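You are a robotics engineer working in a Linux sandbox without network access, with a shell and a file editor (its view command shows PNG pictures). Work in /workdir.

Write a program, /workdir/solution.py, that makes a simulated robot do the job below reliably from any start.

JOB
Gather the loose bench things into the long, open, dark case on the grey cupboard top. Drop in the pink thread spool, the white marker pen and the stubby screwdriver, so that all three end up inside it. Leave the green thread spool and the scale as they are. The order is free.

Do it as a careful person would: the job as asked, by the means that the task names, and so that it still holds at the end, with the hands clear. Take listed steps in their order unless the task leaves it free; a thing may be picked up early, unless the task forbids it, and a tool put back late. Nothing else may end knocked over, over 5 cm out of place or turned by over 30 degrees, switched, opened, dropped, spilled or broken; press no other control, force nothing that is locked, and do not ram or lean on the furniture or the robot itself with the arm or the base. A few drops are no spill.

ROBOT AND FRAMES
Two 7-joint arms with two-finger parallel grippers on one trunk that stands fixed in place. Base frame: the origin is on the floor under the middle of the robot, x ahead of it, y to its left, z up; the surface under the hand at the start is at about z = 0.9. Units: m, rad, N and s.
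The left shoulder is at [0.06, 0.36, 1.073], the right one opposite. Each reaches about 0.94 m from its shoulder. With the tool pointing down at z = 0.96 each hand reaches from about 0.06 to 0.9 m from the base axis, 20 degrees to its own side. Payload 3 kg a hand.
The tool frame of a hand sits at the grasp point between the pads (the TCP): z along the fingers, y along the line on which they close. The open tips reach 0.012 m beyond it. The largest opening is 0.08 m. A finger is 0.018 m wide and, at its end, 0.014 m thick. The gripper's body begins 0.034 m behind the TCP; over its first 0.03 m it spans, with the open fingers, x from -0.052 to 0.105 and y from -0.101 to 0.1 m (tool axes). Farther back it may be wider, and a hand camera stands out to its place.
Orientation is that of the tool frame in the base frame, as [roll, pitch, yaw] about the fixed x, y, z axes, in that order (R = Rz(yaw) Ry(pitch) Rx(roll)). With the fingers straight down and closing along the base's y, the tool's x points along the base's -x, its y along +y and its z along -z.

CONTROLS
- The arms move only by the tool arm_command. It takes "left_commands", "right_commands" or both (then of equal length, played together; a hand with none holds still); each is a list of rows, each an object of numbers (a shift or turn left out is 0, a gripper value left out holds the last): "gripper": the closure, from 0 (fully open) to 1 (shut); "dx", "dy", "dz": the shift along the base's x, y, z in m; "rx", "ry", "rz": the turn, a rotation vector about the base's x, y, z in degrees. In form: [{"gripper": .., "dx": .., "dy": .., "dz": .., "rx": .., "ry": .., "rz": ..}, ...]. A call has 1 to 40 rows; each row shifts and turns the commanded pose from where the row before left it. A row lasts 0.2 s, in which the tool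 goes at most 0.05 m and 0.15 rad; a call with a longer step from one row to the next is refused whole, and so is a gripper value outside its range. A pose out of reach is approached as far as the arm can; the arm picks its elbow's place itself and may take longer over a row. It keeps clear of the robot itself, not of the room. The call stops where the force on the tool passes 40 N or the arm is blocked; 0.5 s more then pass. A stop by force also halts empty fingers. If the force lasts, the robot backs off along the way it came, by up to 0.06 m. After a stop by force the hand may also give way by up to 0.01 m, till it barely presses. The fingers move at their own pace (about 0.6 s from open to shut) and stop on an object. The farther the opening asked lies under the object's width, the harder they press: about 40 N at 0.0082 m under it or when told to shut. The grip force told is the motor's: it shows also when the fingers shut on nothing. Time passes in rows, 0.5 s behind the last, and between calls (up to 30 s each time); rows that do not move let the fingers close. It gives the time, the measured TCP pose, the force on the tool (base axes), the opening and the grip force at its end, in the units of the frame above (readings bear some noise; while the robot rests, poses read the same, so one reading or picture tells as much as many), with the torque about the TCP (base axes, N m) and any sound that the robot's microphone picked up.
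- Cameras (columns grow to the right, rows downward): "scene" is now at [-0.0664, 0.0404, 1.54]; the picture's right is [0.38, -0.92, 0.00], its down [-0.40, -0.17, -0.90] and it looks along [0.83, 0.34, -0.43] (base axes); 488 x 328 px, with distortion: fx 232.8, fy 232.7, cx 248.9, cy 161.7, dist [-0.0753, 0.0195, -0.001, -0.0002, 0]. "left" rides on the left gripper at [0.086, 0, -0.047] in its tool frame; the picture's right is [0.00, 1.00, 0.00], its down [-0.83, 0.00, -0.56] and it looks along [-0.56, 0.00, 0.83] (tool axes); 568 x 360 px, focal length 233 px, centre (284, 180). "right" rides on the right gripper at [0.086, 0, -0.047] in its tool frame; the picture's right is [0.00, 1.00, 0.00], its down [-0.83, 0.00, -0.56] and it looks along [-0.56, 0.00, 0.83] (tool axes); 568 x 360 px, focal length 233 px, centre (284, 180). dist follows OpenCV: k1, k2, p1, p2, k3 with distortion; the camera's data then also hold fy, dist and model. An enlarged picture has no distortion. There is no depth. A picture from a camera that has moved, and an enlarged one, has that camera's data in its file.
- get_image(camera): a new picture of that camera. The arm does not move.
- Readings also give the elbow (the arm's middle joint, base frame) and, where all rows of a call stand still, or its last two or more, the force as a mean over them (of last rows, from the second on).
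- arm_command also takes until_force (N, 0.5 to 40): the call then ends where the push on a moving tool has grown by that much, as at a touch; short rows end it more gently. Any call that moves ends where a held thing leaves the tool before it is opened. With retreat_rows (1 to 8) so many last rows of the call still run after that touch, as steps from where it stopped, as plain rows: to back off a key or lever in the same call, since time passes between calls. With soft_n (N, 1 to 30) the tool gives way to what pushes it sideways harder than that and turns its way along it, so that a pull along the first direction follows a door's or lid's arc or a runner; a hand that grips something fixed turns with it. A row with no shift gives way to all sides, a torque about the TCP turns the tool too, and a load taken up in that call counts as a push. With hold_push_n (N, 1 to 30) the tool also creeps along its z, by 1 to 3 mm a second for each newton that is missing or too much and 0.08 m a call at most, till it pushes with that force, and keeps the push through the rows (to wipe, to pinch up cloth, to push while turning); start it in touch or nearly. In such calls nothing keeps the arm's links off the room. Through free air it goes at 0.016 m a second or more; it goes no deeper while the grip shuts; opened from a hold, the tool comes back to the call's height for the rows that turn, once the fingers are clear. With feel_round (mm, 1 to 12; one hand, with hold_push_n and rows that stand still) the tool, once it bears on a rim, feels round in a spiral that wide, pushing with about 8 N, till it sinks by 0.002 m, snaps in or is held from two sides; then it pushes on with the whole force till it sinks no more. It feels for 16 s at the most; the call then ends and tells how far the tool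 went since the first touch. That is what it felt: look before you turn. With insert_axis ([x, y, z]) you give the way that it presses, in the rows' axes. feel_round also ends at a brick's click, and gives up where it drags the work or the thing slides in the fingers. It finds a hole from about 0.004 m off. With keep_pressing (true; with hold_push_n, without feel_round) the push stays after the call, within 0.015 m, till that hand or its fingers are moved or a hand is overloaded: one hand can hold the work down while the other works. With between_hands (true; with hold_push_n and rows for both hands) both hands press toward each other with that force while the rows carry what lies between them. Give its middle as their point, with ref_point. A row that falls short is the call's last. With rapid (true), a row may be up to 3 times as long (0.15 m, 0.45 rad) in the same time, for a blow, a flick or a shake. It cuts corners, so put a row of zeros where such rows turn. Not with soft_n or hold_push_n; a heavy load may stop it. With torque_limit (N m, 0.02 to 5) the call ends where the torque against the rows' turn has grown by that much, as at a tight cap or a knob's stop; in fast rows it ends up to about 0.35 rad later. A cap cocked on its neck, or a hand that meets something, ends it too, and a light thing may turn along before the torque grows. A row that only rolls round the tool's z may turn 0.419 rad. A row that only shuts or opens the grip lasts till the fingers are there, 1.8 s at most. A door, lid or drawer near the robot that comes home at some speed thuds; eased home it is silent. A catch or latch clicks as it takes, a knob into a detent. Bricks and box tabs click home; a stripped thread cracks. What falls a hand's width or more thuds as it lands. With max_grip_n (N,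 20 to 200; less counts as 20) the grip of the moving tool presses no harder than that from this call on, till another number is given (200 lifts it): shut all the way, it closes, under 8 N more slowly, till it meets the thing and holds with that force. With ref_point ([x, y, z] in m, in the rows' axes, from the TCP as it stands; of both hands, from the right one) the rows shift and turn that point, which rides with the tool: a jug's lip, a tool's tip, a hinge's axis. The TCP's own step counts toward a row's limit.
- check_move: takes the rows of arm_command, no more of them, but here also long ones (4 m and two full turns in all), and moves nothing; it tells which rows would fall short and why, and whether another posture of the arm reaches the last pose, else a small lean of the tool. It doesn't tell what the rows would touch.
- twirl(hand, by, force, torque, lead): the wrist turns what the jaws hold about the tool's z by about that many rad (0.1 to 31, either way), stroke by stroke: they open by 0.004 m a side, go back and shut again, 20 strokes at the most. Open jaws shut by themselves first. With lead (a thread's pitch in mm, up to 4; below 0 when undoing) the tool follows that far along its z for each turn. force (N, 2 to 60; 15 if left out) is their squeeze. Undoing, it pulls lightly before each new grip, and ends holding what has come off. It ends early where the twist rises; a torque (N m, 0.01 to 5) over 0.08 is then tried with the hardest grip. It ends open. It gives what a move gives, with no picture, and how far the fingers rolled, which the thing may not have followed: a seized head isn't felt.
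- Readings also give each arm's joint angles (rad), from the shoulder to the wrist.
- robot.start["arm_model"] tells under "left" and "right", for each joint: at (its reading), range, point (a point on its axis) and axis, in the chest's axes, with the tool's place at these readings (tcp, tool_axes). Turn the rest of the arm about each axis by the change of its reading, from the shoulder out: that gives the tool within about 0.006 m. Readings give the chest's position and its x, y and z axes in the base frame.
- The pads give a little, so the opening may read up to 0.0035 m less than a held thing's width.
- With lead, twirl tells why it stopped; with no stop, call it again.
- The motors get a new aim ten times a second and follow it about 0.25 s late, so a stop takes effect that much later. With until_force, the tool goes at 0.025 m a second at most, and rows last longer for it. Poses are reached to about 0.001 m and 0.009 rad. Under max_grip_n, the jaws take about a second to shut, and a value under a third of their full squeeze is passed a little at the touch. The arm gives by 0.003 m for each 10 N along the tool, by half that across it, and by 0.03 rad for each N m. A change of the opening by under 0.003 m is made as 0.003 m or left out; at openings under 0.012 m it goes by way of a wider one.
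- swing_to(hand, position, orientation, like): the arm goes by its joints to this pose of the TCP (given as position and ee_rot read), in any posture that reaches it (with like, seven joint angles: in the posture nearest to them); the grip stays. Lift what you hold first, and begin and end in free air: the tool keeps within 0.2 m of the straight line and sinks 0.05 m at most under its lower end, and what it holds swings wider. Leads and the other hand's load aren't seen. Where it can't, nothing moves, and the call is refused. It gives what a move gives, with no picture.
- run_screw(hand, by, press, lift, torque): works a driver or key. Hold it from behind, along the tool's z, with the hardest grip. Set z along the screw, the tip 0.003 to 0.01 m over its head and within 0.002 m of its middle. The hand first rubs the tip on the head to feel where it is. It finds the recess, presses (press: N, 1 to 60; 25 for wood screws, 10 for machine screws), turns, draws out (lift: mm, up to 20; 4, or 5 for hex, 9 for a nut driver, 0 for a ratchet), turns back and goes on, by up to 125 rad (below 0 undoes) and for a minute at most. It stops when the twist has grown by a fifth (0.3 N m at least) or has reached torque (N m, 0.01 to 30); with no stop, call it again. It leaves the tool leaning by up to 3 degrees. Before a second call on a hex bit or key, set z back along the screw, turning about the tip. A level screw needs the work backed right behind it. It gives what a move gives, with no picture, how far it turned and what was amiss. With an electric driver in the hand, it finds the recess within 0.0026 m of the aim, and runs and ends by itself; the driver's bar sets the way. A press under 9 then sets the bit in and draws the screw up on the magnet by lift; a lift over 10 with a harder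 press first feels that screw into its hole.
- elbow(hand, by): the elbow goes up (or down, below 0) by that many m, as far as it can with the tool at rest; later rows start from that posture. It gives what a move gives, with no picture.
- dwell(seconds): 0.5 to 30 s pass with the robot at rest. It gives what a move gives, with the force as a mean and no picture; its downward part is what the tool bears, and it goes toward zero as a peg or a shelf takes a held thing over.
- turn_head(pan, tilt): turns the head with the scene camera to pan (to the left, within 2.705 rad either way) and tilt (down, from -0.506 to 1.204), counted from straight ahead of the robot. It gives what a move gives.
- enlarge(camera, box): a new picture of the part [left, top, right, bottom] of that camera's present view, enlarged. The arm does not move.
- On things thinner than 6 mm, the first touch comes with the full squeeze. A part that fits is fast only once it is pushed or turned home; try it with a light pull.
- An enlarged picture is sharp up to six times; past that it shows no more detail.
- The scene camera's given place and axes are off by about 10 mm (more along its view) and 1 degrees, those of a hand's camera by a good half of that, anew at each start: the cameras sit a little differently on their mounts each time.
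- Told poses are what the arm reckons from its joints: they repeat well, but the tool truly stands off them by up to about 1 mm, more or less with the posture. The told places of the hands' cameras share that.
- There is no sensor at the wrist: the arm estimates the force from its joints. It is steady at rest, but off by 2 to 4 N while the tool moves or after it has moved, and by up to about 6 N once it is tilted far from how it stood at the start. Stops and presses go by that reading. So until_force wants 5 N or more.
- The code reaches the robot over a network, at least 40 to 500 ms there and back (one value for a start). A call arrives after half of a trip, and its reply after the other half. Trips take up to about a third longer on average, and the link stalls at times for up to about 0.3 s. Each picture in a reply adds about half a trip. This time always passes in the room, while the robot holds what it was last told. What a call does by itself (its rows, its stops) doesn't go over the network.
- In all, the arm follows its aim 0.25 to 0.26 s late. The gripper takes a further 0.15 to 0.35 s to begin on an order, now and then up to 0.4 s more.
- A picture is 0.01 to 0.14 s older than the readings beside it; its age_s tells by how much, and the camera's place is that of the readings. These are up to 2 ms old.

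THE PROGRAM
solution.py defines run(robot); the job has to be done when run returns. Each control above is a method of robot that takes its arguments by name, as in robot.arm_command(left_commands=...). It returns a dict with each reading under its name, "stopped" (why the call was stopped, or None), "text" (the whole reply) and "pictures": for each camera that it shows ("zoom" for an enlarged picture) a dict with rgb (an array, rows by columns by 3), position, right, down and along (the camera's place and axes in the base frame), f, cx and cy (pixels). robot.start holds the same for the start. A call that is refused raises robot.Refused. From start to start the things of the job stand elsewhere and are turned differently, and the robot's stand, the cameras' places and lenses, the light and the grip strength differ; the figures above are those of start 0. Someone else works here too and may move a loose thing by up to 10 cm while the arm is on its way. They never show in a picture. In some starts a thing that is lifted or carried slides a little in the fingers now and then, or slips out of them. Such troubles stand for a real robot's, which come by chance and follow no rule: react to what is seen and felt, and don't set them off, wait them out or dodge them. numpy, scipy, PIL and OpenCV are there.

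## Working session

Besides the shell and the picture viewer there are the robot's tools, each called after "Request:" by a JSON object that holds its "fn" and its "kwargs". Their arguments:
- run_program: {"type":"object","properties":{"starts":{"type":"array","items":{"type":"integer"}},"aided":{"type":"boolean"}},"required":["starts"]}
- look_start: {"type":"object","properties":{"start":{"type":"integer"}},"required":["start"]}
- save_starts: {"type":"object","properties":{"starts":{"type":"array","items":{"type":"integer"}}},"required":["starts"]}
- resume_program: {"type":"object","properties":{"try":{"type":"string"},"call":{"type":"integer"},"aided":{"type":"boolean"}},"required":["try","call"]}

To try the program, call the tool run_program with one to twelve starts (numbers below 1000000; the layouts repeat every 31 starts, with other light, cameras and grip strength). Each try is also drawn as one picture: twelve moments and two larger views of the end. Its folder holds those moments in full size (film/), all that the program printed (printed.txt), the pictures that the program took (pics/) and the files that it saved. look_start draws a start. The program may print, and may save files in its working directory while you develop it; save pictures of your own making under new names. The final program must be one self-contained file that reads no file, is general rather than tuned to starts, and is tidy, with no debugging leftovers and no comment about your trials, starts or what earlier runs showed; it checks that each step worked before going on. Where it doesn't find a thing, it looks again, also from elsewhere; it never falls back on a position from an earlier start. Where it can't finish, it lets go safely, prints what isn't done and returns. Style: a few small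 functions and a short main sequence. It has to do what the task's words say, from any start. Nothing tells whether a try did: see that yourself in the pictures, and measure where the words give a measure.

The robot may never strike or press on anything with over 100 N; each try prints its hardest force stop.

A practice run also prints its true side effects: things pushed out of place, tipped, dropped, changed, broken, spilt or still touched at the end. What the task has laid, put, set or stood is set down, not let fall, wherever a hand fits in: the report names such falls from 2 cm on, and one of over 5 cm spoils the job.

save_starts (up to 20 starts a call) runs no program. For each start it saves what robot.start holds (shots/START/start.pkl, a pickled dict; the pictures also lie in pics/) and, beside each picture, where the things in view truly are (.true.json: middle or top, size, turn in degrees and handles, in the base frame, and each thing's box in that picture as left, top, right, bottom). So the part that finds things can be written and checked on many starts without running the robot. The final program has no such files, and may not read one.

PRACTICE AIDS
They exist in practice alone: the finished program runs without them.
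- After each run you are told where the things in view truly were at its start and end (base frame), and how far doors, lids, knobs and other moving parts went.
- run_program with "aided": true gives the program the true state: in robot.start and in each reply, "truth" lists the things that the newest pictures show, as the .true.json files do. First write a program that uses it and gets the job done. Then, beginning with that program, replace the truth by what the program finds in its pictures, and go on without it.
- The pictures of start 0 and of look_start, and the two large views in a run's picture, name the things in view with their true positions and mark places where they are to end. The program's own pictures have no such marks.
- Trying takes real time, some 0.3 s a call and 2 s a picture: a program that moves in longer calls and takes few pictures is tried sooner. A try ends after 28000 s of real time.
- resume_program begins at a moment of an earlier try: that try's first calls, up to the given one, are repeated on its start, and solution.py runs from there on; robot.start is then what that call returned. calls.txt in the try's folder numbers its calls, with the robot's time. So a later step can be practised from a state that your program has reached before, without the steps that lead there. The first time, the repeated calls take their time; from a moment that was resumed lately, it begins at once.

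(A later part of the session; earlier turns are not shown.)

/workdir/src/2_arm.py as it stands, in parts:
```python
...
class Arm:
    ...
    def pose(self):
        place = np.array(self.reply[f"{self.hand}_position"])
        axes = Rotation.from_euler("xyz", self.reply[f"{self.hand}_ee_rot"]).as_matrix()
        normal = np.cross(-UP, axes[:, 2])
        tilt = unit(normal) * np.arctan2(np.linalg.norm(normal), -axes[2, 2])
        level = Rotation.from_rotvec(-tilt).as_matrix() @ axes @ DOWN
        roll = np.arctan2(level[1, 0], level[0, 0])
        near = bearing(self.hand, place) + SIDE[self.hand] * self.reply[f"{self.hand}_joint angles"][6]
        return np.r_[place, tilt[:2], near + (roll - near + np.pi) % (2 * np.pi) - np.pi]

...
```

```bash
cd /workdir; cat src/4_plan.py src/5_main.py; cat dev/truth_eyes.py dev/common.py dev/pads.py dev/plantest.py
```

```text
# ---------------------------------------------------------------- choosing grasps and releases

Grasp = namedtuple("Grasp", "cost hand pose opening")
Release = namedtuple("Release", "cost pose")
Rake = namedtuple("Rake", "cost hand pose opening shift")
DETOUR = 7.5                                # cost of passing a thing to the other hand by way of the top
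INNER_TOP = ((0.58, -0.2), (0.9, 0.2))      # things are set down or pushed to here, far from the edges


def tilt_grid(degrees, azimuths):
    """Tilt vectors that lean the fingers by these angles toward these azimuths."""
    return np.array([(0.0, 0.0)] + [np.radians(d) * np.array([np.sin(a), -np.cos(a)])
                                    for d in degrees for a in azimuths])


def with_rolls(tilts, count):
    rolls = np.linspace(-np.pi, np.pi, count, endpoint=False)
    return np.array([(0, 0, 0, *tilt, roll) for tilt in tilts for roll in rolls])


def grasp_turns(thing):
    """Poses whose fingers close across the thing's axis, and nearly level."""
    if standing(thing):
        poses = with_rolls(tilt_grid((8, 16, 24, 32, 40, 48), np.radians(np.arange(0, 360, 15))), 36)
        return poses[np.abs(axes_of(poses)[:, 2, 1]) < 0.3]
    leans = np.radians([(a, b) for a in (0, 6, -6, 12, -12, 20, -20, 28, -28, 36, -36)
                        for b in (0, 5, -5, 10, -10, 16, -16)])
    tilts = leans[:, :1] * np.cross(UP, thing.axis)[:2] + leans[:, 1:] * thing.axis[:2]
    axis = Rotation.from_rotvec(-np.c_[tilts, np.zeros(len(tilts))]).apply(thing.axis)
    rolls = np.arctan2(axis[:, 1], axis[:, 0])
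    return np.array([(0, 0, 0, *tilt, roll + flip) for tilt, roll in zip(tilts, rolls) for flip in (0, np.pi)])


def in_room(points):
    return ((points[..., :2] > ROOM[0]) & (points[..., :2] < ROOM[1])).all((-1, -2))


def grasps(hand, thing, others):
    """The ways in which this hand can come straight down on the thing, the best first."""
    turns = grasp_turns(thing)
    axes = axes_of(turns)
    reachable = np.isfinite(strain(hand, thing.centre + 0.01 * UP, axes, 0.06))
    turns, axes = turns[reachable], axes[reachable]
    holds = HOLDS[thing.name] if standing(thing) or thing.name != "pink spool" else (0.0,)
    near = [t for t in others if plan_distance(t, thing.centre) < 0.2] or others
    found = []
    for play in (0.017, 0.010, 0.006) if len(turns) else ():
        opening = round(2 * (radius(thing.name) + play), 4)
        points = hand_points(opening)
        lowest = (axes[:, 2] @ points.T).min(1)
        for hold in holds:
            spot = thing.centre + hold * thing.axis
            back = np.maximum(TOP + 0.002 - spot[2] - lowest, 0) / -axes[:, 2, 2]
            poses = np.c_[spot - back[:, None] * axes[..., 2], turns[:, 3:]]
            cost = (strain(hand, poses[:, :3], axes, 0.06) + (np.hypot(*turns[:, 3:5].T) / 0.6) ** 2
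                    + (axes[:, 2, 1] / 0.18) ** 2 + short(-back, -0.005, 0.003)
                    + short(play, 0.017, 0.008) + 20 * abs(hold - holds[0]))
            keep = np.isfinite(cost) & (back < 0.0105)
            if not keep.any():
                continue
            spots = placed(points, poses[keep])
            gap = clearance(spots, near)
            cost = cost[keep] + short(gap, 0.017, 0.007)
            free = in_room(spots) & (gap > 0.002)
            found += [Grasp(c, hand, pose, opening) for c, pose in zip(cost[free], poses[keep][free])]
    return sorted(found, key=lambda grasp: grasp.cost)


def in_hand(thing, pose):
    """The thing in the tool frame."""
    axes = axes_of(pose)
    return Thing(thing.name, (thing.centre - pose[:3]) @ axes, thing.axis @ axes)


def carried(held, pose):
    """The held thing in the base frame."""
    axes = axes_of(pose)
    return Thing(held.name, pose[:3] + axes @ held.centre, axes @ held.axis)


def release_opening(name):
    return round(2 * radius(name) + 0.02, 4)


def release_height(poses, held, case):
    """The lowest TCP height at which the hand and its load keep clear of the case and its contents."""
    spots = placed(hand_points(release_opening(held.name)), poses)
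    distance = plan_distance(case, spots)
    need = np.where(np.abs(distance + WALL / 2) < 0.016, RIM + 0.009, np.where(distance < 0, TOP + 0.045, TOP + 0.055))
    return poses[:, 2] + (need - spots[..., 2]).max(-1), in_room(spots)


def best_release(hand, held, case, filled):
    """The best pose from which the held thing falls into the case, away from the filled places."""
    frame = box_frame(case)
    inner = np.array(BOXES["case"][:2]) / 2 - WALL
    leans = tilt_grid((10, 20, 28, 35, 42, 49, 56), bearing(hand, case.centre) + np.radians([0, 14, -14, 30, -30, 55, -55]))
    turns = with_rolls(leans, 48)
    axes = axes_of(turns)
    axis = axes @ held.axis @ frame
    places, radii = np.array(PROFILES[held.name]).T
    bulge = np.sqrt(1 - np.minimum(axis ** 2, 1))[..., None] * radii
    high, low = (axis[..., None] * places + bulge).max(-1), (axis[..., None] * places - bulge).min(-1)
    spots = np.array([(a, b) for a in np.linspace(-0.12, 0.12, 21) for b in np.linspace(-0.03, 0.03, 11)])
    margin = np.minimum(inner - spots - high[:, None, :2], inner + spots + low[:, None, :2]).min(-1)
    centres = case.centre * (1, 1, 0) + spots @ frame[:, :2].T + (RIM + 0.02) * UP
    crowding = sum(np.exp(-(np.linalg.norm((centres - other)[:, :2], axis=1) / 0.06) ** 2) for other in filled)
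    turn, spot = np.nonzero(margin > 0.005)
    tcp = centres[spot] - (axes @ held.centre)[turn]
    cost = np.full(margin.shape, np.inf)
    cost[turn, spot] = strain(hand, tcp, axes[turn], 0.05) + short(margin[turn, spot], 0.025, 0.012)
    cost += crowding + (spots[:, 0] / 0.3) ** 2
    spot, cost = cost.argmin(1), cost.min(1)
    keep = np.isfinite(cost)
    if not keep.any():
        return None
    poses = np.c_[centres[spot] - axes @ held.centre, turns[:, 3:]][keep]
    poses[:, 2], inside = release_height(poses, held, case)
    bottom = poses[:, 2] + ((axes @ held.centre)[:, 2] + low[:, 2])[keep]
    poses[:, 2] += np.maximum(TOP + 0.045 - bottom, 0)
    upright = np.abs(axis[keep, 2]) * (places[-1] / 0.05) ** 2
    cost = cost[keep] + (bottom - TOP) / 0.03 + (np.hypot(*poses[:, 3:5].T) / 0.8) ** 2 + upright
    cost[~inside | np.isinf(strain(hand, poses[:, :3], axes[keep], 0.0))] = np.inf
    best = cost.argmin()
    return Release(cost[best], unwound(hand, poses[best])) if np.isfinite(cost[best]) else None


def varied(options, thing, count):
    """The best grasps that differ in how the thing would lie in the hand."""
    chosen, seen = [], []
    for grasp in options[:600]:
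        held = in_hand(thing, grasp.pose)
        if all(abs(held.axis @ axis) < 0.97 or np.linalg.norm(held.centre - centre) > 0.015 for _, centre, axis in seen):
            chosen.append(grasp)
            seen.append(held)
        if len(chosen) == count:
            break
    return chosen


def best_grasp(hand, thing, scene, filled):
    """The grasp that does best together with its release; without one in reach it costs a detour."""
    best = None
    for grasp in varied(grasps(hand, thing, [t for t in scene.values() if t is not thing]), thing, 5):
        if best and grasp.cost + 1.5 > best.cost:
            break
        release = best_release(hand, in_hand(thing, grasp.pose), scene["case"], filled)
        cost = grasp.cost + min(release.cost if release else np.inf, DETOUR)
        if not best or cost < best.cost:
            best = grasp._replace(cost=cost, pose=unwound(hand, grasp.pose))
    return best


def free_spot(hand, held, taken_at, others):
    """A pose that sets the held thing down as it was taken, where both hands reach it well."""
    spots = [(x, y, turn) for x in np.linspace(0.6, 0.76, 7) for y in np.linspace(-0.12, 0.16, 11)
             for turn in np.radians([0, 30, -30, 60, -60, 90, -90])]
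    poses = np.array([(x, y, taken_at[2], *Rotation.from_rotvec(turn * UP).apply(np.r_[taken_at[3:5], 0])[:2],
                       taken_at[5] + turn) for x, y, turn in spots])
    room = clearance(placed(rings(held, PROFILES[held.name]), poses), others)
    gap = clearance(placed(hand_points(OPEN), poses), others)
    cost = (strain(hand, poses[:, :3], axes_of(poses), 0.06) + short(room, 0.08, 0.03) + short(gap, 0.025, 0.008)
            + np.hypot(poses[:, 0] - 0.67, poses[:, 1] + 0.04 * SIDE[hand]) / 0.1 + 0.2 * np.abs(np.array(spots)[:, 2]))
    cost[np.minimum(room, gap) < 0.008] = np.inf
    return unwound(hand, poses[cost.argmin()]) if np.isfinite(cost.min()) else None


def pushes(thing):
    """Ways to push the thing: direction, how far its rear lies behind the centre, the fingers' opening."""
    width = radius(thing.name)
    if standing(thing):
        return [(np.array([np.cos(a), np.sin(a), 0]), width, 0.012) for a in np.radians(np.arange(0, 360, 15))]
    length = PROFILES[thing.name][-1][0]
    return [push for sign in (1, -1) for push in ((sign * np.cross(UP, thing.axis), width, 0.4 * length),
                                                  (sign * thing.axis, length, 0.0))]


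def elbow_room(thing, others):
    """How much room the thing has; the tall case must be farther off than the low things."""
    points = rings(thing, PROFILES[thing.name] + ((0.0, 0.0),))
    return sum(min(plan_distance(t, points).min(), 0.115 if t.name == "case" else 0.04) for t in others)


def best_rake(hand, thing, others):
    """The best way to draw a hemmed-in thing into the open with the sides of the fingertips."""
    best = None
    middle = thing.centre + (0 if standing(thing) else HOLDS[thing.name][0]) * thing.axis
    for (way, rear, opening), reach in product(pushes(thing), (0.03, 0.05, 0.07, 0.09)):
        course = [thing._replace(centre=thing.centre + share * reach * way) for share in (0, 0.33, 0.67, 1)]
        gaps = [clearance(rings(t, PROFILES[t.name] + ((0.0, 0.0),)), others) for t in course]
        outside = [np.abs(np.clip(t.centre[:2], *INNER_TOP) - t.centre[:2]).sum() for t in course]
        gain = elbow_room(course[-1], others) - elbow_room(thing, others)
        if gain < 0.01 or min(gaps[1:]) < min(gaps[0] - 0.002, 0.02) or outside[-1] > outside[0]:
            continue
        points = hand_points(round(opening, 4))
        poses = np.array([(0, 0, 0, *(np.radians(lean) * np.cross(UP, way)[:2]), np.arctan2(way[1], way[0]) + flip)
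                          for lean in (0, 12, -12, 24, -24, 36, -36) for flip in (0, np.pi)])
        spots = placed(points, poses)
        poses[:, 2] = TOP + 0.003 - spots[..., 2].min(1)
        low = spots[..., 2] + poses[:, 2:3] < top_of(thing) + 0.003
        front = np.where(low, spots @ way, -np.inf).max(1)
        behind = (middle - thing.centre) * (abs(way @ thing.axis) < 0.5) - (rear + 0.007 + front)[:, None] * way
        poses[:, :2] = (thing.centre + behind)[:, :2]
        shift = np.r_[(reach + 0.007) * way, 0, 0, 0]
        stations = np.array([poses + share * shift for share in (0, 0.33, 0.67, 1)])
        spots = placed(points, stations)
        gap = clearance(spots, others).min(0)
        cost = (strain(hand, stations[..., :3], axes_of(stations), 0.06).max(0) + short(gap, 0.015, 0.006)
                + (np.hypot(*poses[:, 3:5].T) / 0.6) ** 2 + 10 * reach - 50 * gain)
        cost[(gap < 0.003) | ~in_room(spots).all(0)] = np.inf
        if cost.min() < (best.cost if best else np.inf):
            best = Rake(cost.min(), hand, unwound(hand, poses[cost.argmin()]), opening, shift)
    return best


# ---------------------------------------------------------------- the job

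def others_than(name, scene):
    return [thing for thing in scene.values() if thing.name != name]


def holds(arm, name):
    return 0.9 * radius(name) < arm.width < 2 * radius(name) + 0.008


def survey(arms):
    for arm in arms.values():
        arm.withdraw()
    return find_things([look(arm) for arm in arms.values()])


def approach(arm, name, scene, filled, grasp):
    """Hover over the thing until a close look agrees with the grasp; None if it has gone."""
    for _ in range(3):
        arm.travel(raised(grasp.pose, 0.1))
        seen = find_things([look(arm)], scene)
        scene.update(seen)
        former, grasp = grasp, name in seen and best_grasp(arm.hand, scene[name], scene, filled)
        if not grasp:
            return None
        if np.linalg.norm((grasp.pose - former.pose)[:3]) < 0.03 and np.abs(grasp.pose - former.pose)[3:].max() < 0.8:
            return grasp
    return None


def pick_up(arm, name, scene, grasp):
    arm.grip(grasp.opening)
    arm.travel(raised(grasp.pose, 0.06), floor=TOP + 0.055)
    now = find_things([look(arm)], scene).get(name)
    if not now or np.linalg.norm(now.centre - scene[name].centre) > 0.01:
        return False
    if not arm.follow(grasp.pose, until_force=9):
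        look(arm)
        arm.grip(0.0)
        if holds(arm, name):
            return True
    print("pick failed", arm.reply["stopped"], arm.pose - grasp.pose)
    arm.grip(grasp.opening)
    return False


def drop_in(arm, held, scene, filled, release):
    load = rings(held, PROFILES[held.name])
    arm.travel(raised(release.pose, 0.05), others_than(held.name, scene), load, TOP + 0.06)
    print("over the case", arm.width)
    scene.update(case=find_things([look(arm)], scene).get("case", scene["case"]))
    arm.go(raised(release.pose, 0.02))
    stopped = arm.follow(release.pose, until_force=9)
    print("release", stopped, arm.width, arm.pose - release.pose, arm.reply[f"{arm.hand}_wrist_force"])
    arm.grip(release_opening(held.name))
    arm.travel(raised(release.pose, 0.06))
    look(arm)
    filled.append(carried(held, release.pose).centre)


def set_down(arm, held, scene, grasp):
    others = others_than(held.name, scene)
    spot = free_spot(arm.hand, held, grasp.pose, others)
    arm.travel(raised(spot, 0.03), others, rings(held, PROFILES[held.name]), TOP + 0.06)
    arm.follow(spot, until_force=7)
    arm.grip(release_opening(held.name))


def rake_out(arm, rake):
    arm.grip(rake.opening)
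    arm.travel(raised(rake.pose, 0.06))
    if not arm.follow(rake.pose, until_force=9):
        print("rake", arm.follow(rake.pose + rake.shift, until_force=9))


def fetch(arm, name, scene, filled, grasp):
    grasp = approach(arm, name, scene, filled, grasp)
    if not grasp or not pick_up(arm, name, scene, grasp):
        return
    held = in_hand(scene[name], arm.pose)
    release = best_release(arm.hand, held, scene["case"], filled)
    print(name, arm.hand, grasp.pose, release and release.pose, 'held', held.centre, arm.width)
    if release and release.cost < DETOUR:
        drop_in(arm, held, scene, filled, release)
    else:
        set_down(arm, held, scene, grasp)


def run(robot):
    arms = {hand: Arm(robot, hand) for hand in SIDE}
    filled = []
    for _ in range(7):
        scene = survey(arms)
        todo = [name for name in WANTED if name in scene]
        if not todo:
            break
        options = [(grasp, name) for name in todo for hand in SIDE
                   if (grasp := best_grasp(hand, scene[name], scene, filled))]
        grasp, name = min(options, key=lambda o: o[0].cost + 0.7 * WANTED.index(o[1]), default=(None, None))
        try:
            if grasp and grasp.cost < 14:
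                fetch(arms[grasp.hand], name, scene, filled, grasp)
            else:
                rakes = [rake for name in todo for hand in SIDE if (rake := best_rake(hand, scene[name], others_than(name, scene)))]
                rake = min(rakes, key=lambda r: r.cost)
                print(rake)
                rake_out(arms[rake.hand], rake)
        except Blocked as why:
            print(why)
import pickle
np.set_printoptions(precision=3,suppress=True,linewidth=200)
NAMES={'black case of eyelet boxes':'case','kitchen scale':'scale','marker pen':'marker pen','stubby screwdriver':'screwdriver','thread spool':'pink spool'}
LOG=[]
GREEN={0.907:(0.96,-0.2),0.878:(0.93,-0.2),0.834:(0.91,-0.2),0.779:(0.86,-0.05)}
def look(arm):
    r=arm.robot.get_image(camera=arm.hand)
    LOG.append(dict(hand=arm.hand,pic=r['pictures'][arm.hand],truth=r['truth'],reply={k:v for k,v in arm.reply.items() if k not in('pictures','truth','text')}))
    pickle.dump(LOG,open('log.pkl','wb'))
    p=arm.pose
    for t in r['truth']:
        if 0.005<arm.width<0.04 and np.linalg.norm(np.array(t['centre'])-p[:3])<0.06 and t['name'] in NAMES and NAMES[t['name']] in WANTED: print('   in hand',t['name'],(np.array(t['centre'])-p[:3])@axes_of(p))
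    return r['truth']
def find_things(views,known=None):
    S={}
    for t in sum(views,[]):
        if t['name'] not in NAMES: continue
        n=NAMES[t['name']]; a=np.radians(t['yaw'])
        if n=='pink spool' and t['yaw']==0 and t['centre'][0]>0.8: n='green spool'
        S[n]=Thing(n,np.array(t['centre']),UP if 'spool' in n and t['tilt']<45 else np.array([np.cos(a),np.sin(a),0]))
        if n=='pink spool' and t['centre'][0] in GREEN: S.setdefault('green spool',Thing('green spool',np.r_[GREEN[t['centre'][0]],0.921],UP))
    case=S.get('case') or (known or {}).get('case')
    return {n:t for n,t in S.items() if n not in WANTED or plan_distance(case,t.centre)>0}

import json,pickle,numpy as np,cv2
def truth(s):
    T=[]
    for c in ['scene','right','left']:
        for t in json.load(open(f'/workdir/shots/{s}/pics/000_{c}.true.json'))['things']:
            if not any(u['name']==t['name'] and u['centre']==t['centre'] for u in T): T.append(t)
    return T
def start(s): return pickle.load(open(f'/workdir/shots/{s}/start.pkl','rb'))
def project(p,P):
    d=np.asarray(P,float)-p['position']
    z=d@p['along']; x=d@p['right']/z; y=d@p['down']/z
    if 'dist' in p:
        k1,k2,p1,p2,k3=p['dist']; r=x*x+y*y; k=1+k1*r+k2*r*r+k3*r**3
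        x,y=x*k+2*p1*x*y+p2*(r+2*x*x), y*k+p1*(r+2*y*y)+2*p2*x*y
    return np.stack([p['cx']+p['f']*x,p['cy']+p.get('fy',p['f'])*y],-1),z
import sys,glob; sys.path.insert(0,'dev')
from common import *
np.set_printoptions(precision=2,suppress=True,linewidth=200)
def pads(rgb):
    im=cv2.GaussianBlur(rgb.astype('f4'),(0,0),0.8)
    out=[]; vis=[]
    for c0,c1 in ((90,225),(343,478)):
        w=im[235:355,c0:c1]; lum=w.mean(2)
        grey=np.median(im[270:350,230:338].reshape(-1,3),0)
        n=w/grey; 
        neutral=np.abs(n[...,2]-n[...,0])<0.45*n.mean(2)+0.03
        t,_=cv2.threshold(np.minimum(lum,np.median(lum)).astype('u1'),0,255,cv2.THRESH_OTSU)
        m=cv2.morphologyEx(((lum<t)&neutral).astype('u1'),cv2.MORPH_OPEN,np.ones((7,7)))
        k,lab,st,ce=cv2.connectedComponentsWithStats(m)
        if k<2: return None,None
        i=1+st[1:,4].argmax(); out.append(np.r_[ce[i]+(c0+.5,235.5),st[i,4]])
        v=rgb[235:355,c0:c1,::-1].copy(); cv2.drawContours(v,cv2.findContours((lab==i).astype('u1'),0,1)[0],-1,(0,255,255),1); vis.append(v)
    return np.array(out),np.hstack(vis)
V=[];A=[]
for f in sorted(glob.glob('runs/006*/log.pkl')):
    L=pickle.load(open(f,'rb'))
    for l in L[:2]:
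        o,v=pads(l['pic']['rgb']); V.append(v); A.append(o)
for s in range(31):
    for c in ('left','right'):
        o,v=pads(start(s)['pictures'][c]['rgb'])
        if o is None: continue
        V.append(v)
        sep=o[1,0]-o[0,0]
        if abs(o[0,2]/o[1,2]-1)<0.2 and o[:,2].max()/sep**2<0.036: A.append(o)
A=np.array(A); print(len(A),A.mean(0),A.std(0), np.median(A[:,:,2].mean(1)/(A[:,1,0]-A[:,0,0])**2))
cv2.imwrite('dev/a.png',np.vstack([np.hstack(V[i:i+4]) for i in range(0,16,4)]))
import sys,time; sys.path.insert(0,'/workdir/dev')
from common import *
exec(''.join(open('/workdir/src/'+f).read() for f in ['1_shapes.py','2_arm.py','4_plan.py']))
NAMES={'black case of eyelet boxes':'case','kitchen scale':'scale','marker pen':'marker pen','stubby screwdriver':'screwdriver','thread spool':'pink spool'}
def scene_of(T):
    S={}
    for t in T:
        if t['name'] not in NAMES: continue
        n=NAMES[t['name']]; a=np.radians(t['yaw'])
        if n=='pink spool' and t['yaw']==0: n='green spool'
        S[n]=Thing(n,np.array(t['centre']),UP if 'spool' in n else np.array([np.cos(a),np.sin(a),0]))
    return S
GREEN={7:(0.96,-0.2),14:(0.93,-0.2),11:(0.91,-0.2),29:(0.86,-0.05),4:(1.0,-0.25),28:(0.96,-0.15)}
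if __name__=='__main__':
  np.set_printoptions(precision=3,suppress=True)
  for s in [int(a) for a in sys.argv[1:]] or range(31):
    S=scene_of(truth(s))
    if s in GREEN: S['green spool']=Thing('green spool',np.r_[GREEN[s],0.921],UP)
    for n in WANTED:
        t0=time.time(); G=[g for g in (best_grasp(h,S[n],S,[]) for h in SIDE) if g]
        if not G: print(s,n,'NO GRASP'); continue
        g=min(G,key=lambda g:g.cost); r=best_release(g.hand,in_hand(S[n],g.pose),S['case'],[])
        gap=clearance(placed(hand_points(g.opening),g.pose),[t for t in S.values() if t is not S[n]])
        if g.cost>6 or len(sys.argv)>1: print(s,n[:6],g.hand,f'{g.cost:.1f} open {g.opening} gap {gap:.3f} tilt {np.degrees(np.hypot(*g.pose[3:5])):.0f} roll {np.degrees(g.pose[5]):.0f}', r and f'| rel {r.cost:.1f} {r.pose[:3]} tilt {np.degrees(np.hypot(*r.pose[3:5])):.0f} roll {np.degrees(r.pose[5]):.0f}',f'{time.time()-t0:.1f}s')
```

View /workdir/start0/pics/000_scene.png

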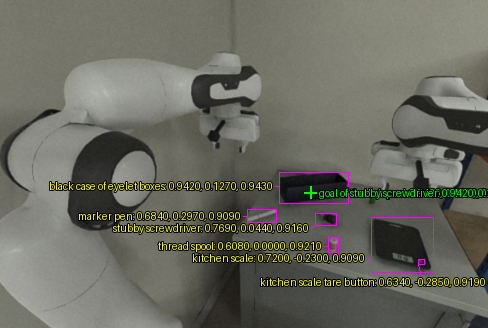

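```bash
cd /workdir; cat > dev/homes.py <<'E'
import sys,glob; sys.path.insert(0,'dev')
from common import *
V=[]
for f in sorted(glob.glob('runs/006*/log.pkl'))[:4]:
    L=pickle.load(open(f,'rb'))
    V.append(np.hstack([l['pic']['rgb'][...,::-1] for l in L[:3]]))
cv2.imwrite('dev/a.png',np.vstack(V))
print(L[0]['pic'].keys(), L[0]['truth'])
E
python3 dev/homes.py; ls runs/006_start7; ls runs/006_start7/pics | head
```

```text
dict_keys(['position', 'right', 'down', 'along', 'f', 'cx', 'cy', 'age_s', 'rgb']) [{'name': 'thread spool', 'centre': [0.737, -0.04, 0.921], 'size': [0.028, 0.028, 0.043], 'yaw': 92.0, 'tilt': 0, 'foot_top_z': [0.9, 0.943]}, {'name': 'black case of eyelet boxes', 'centre': [0.935, 0.13, 0.943], 'size': [0.31, 0.105, 0.086], 'yaw': 24.0, 'tilt': 0, 'foot_top_z': [0.9, 0.986]}, {'name': 'marker pen', 'centre': [0.663, -0.161, 0.909], 'size': [0.135, 0.02, 0.018], 'yaw': 7.0, 'tilt': 0, 'foot_top_z': [0.9, 0.918]}, {'name': 'stubby screwdriver', 'centre': [0.577, -0.077, 0.916], 'size': [0.095, 0.036, 0.033], 'yaw': 99.0, 'tilt': 0, 'foot_top_z': [0.9, 0.933], 'handles': [[0.581, -0.103, 0.916]]}, {'name': 'kitchen scale tare button', 'centre': [0.584, -0.335, 0.919], 'handles': [[0.584, -0.335, 0.921]], 'moves': 'slides', 'axis': [0.0, 0.0, -1.0], 'now': -0.0, 'shut_open': [0.0, 0.002]}]
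calls.txt
film
film.png
log.pkl
pics
printed.txt
solution.py
000_left.json
000_left.png
000_right.json
000_right.png
000_scene.json
000_scene.png
003_left.json
003_left.png
004_right.json
004_right.png
```

View /workdir/dev/a.png

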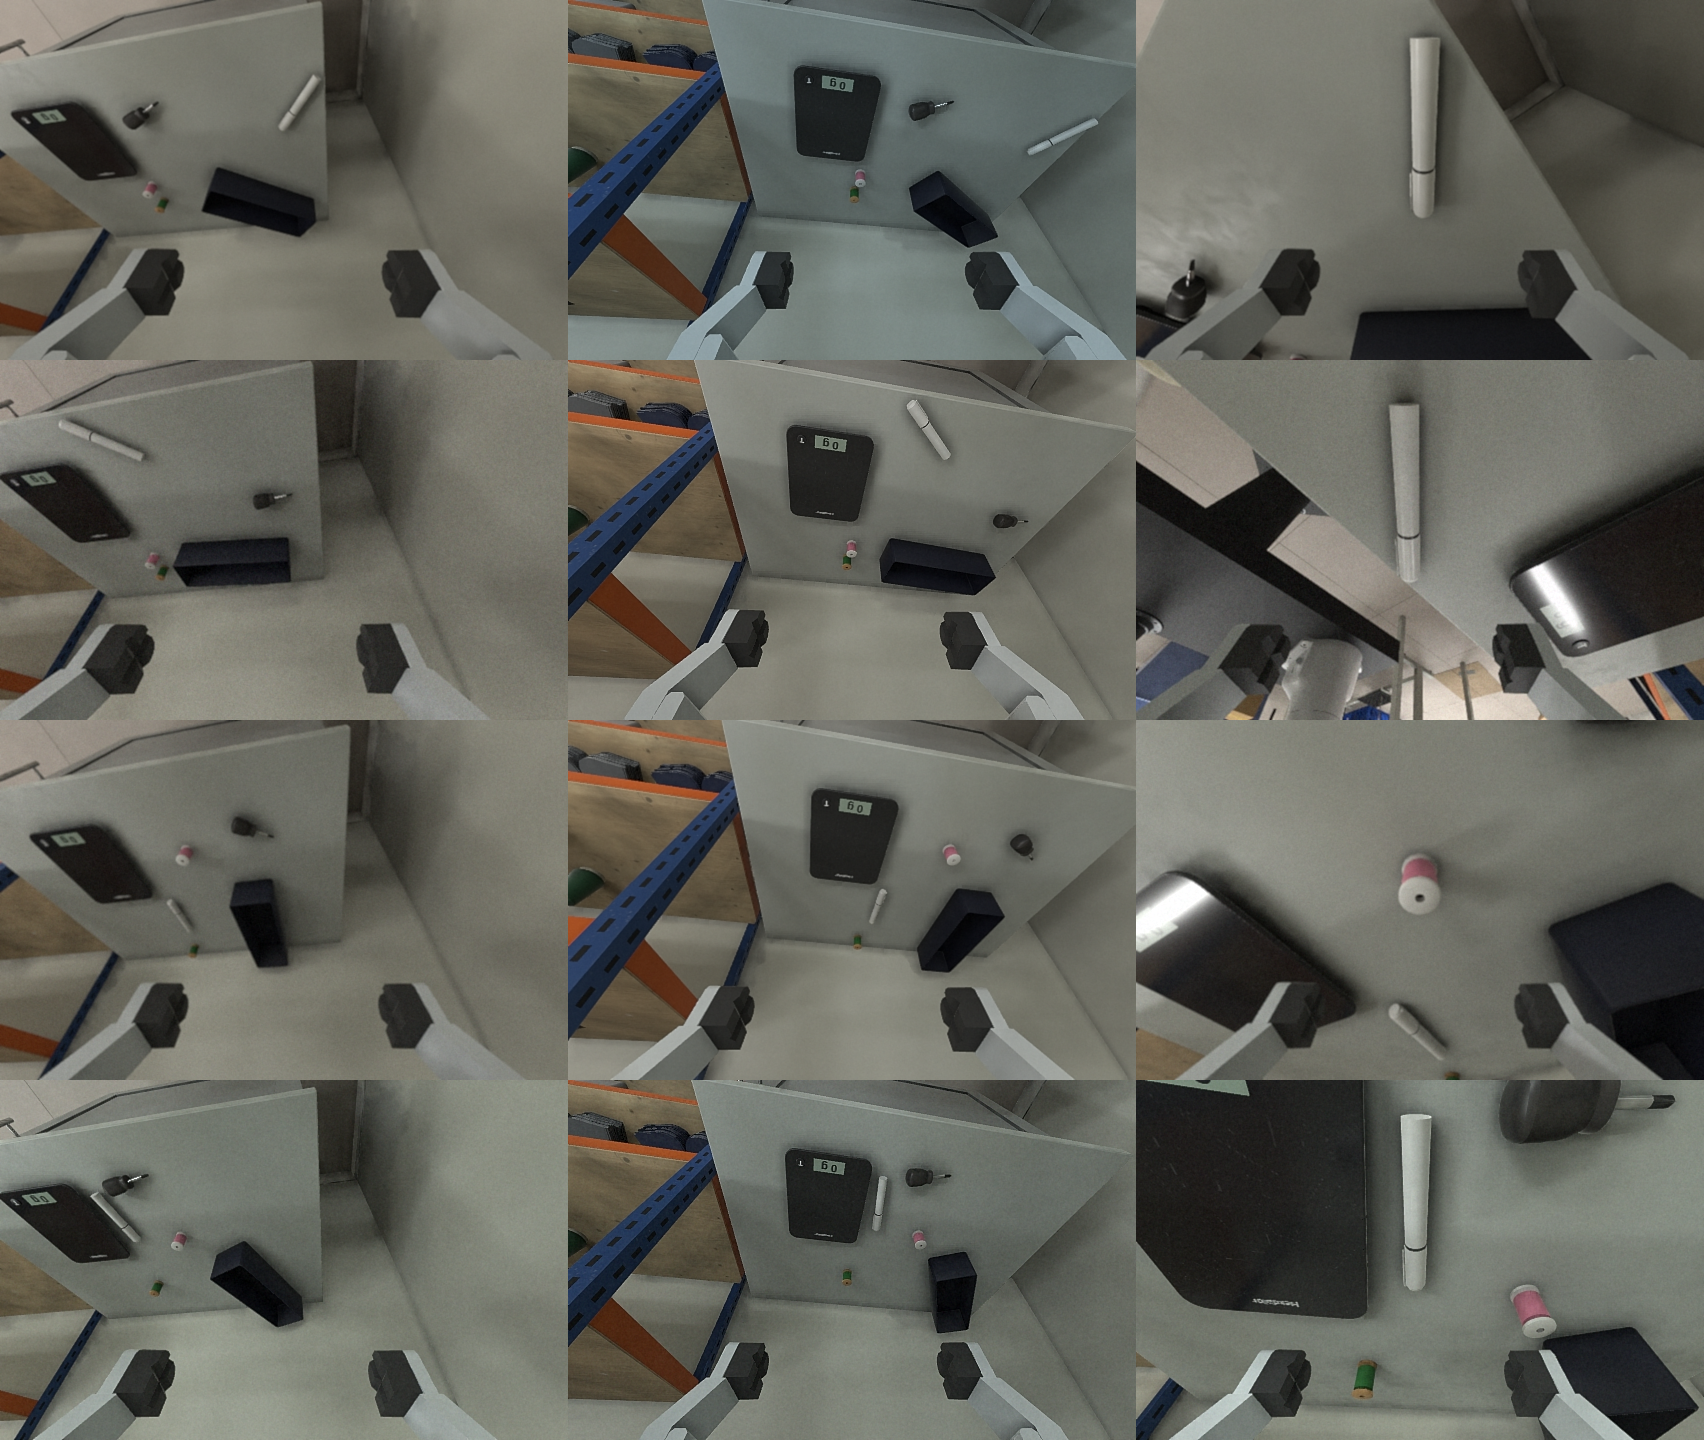

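```bash
cd /workdir; cat > dev/logsheet.py <<'E'
import sys,glob; sys.path.insert(0,'dev')
from common import *
L=pickle.load(open(sys.argv[1]+'/log.pkl','rb'))
idx=[int(a) for a in sys.argv[2:]] or [i for i,l in enumerate(L) if l['reply'][l['hand']+'_position'][2]<1.28]
V=[]
for i in idx:
    v=cv2.resize(L[i]['pic']['rgb'][...,::-1],None,fx=.75,fy=.75,interpolation=cv2.INTER_AREA); cv2.putText(v,str(i),(3,15),0,.5,(0,255,255)); V.append(v)
while len(V)%4: V.append(V[0]*0)
cv2.imwrite('dev/a.png',np.vstack([np.hstack(V[i:i+4]) for i in range(0,len(V),4)]))
E
python3 dev/logsheet.py runs/006_start8
```

```text
(no output)
```

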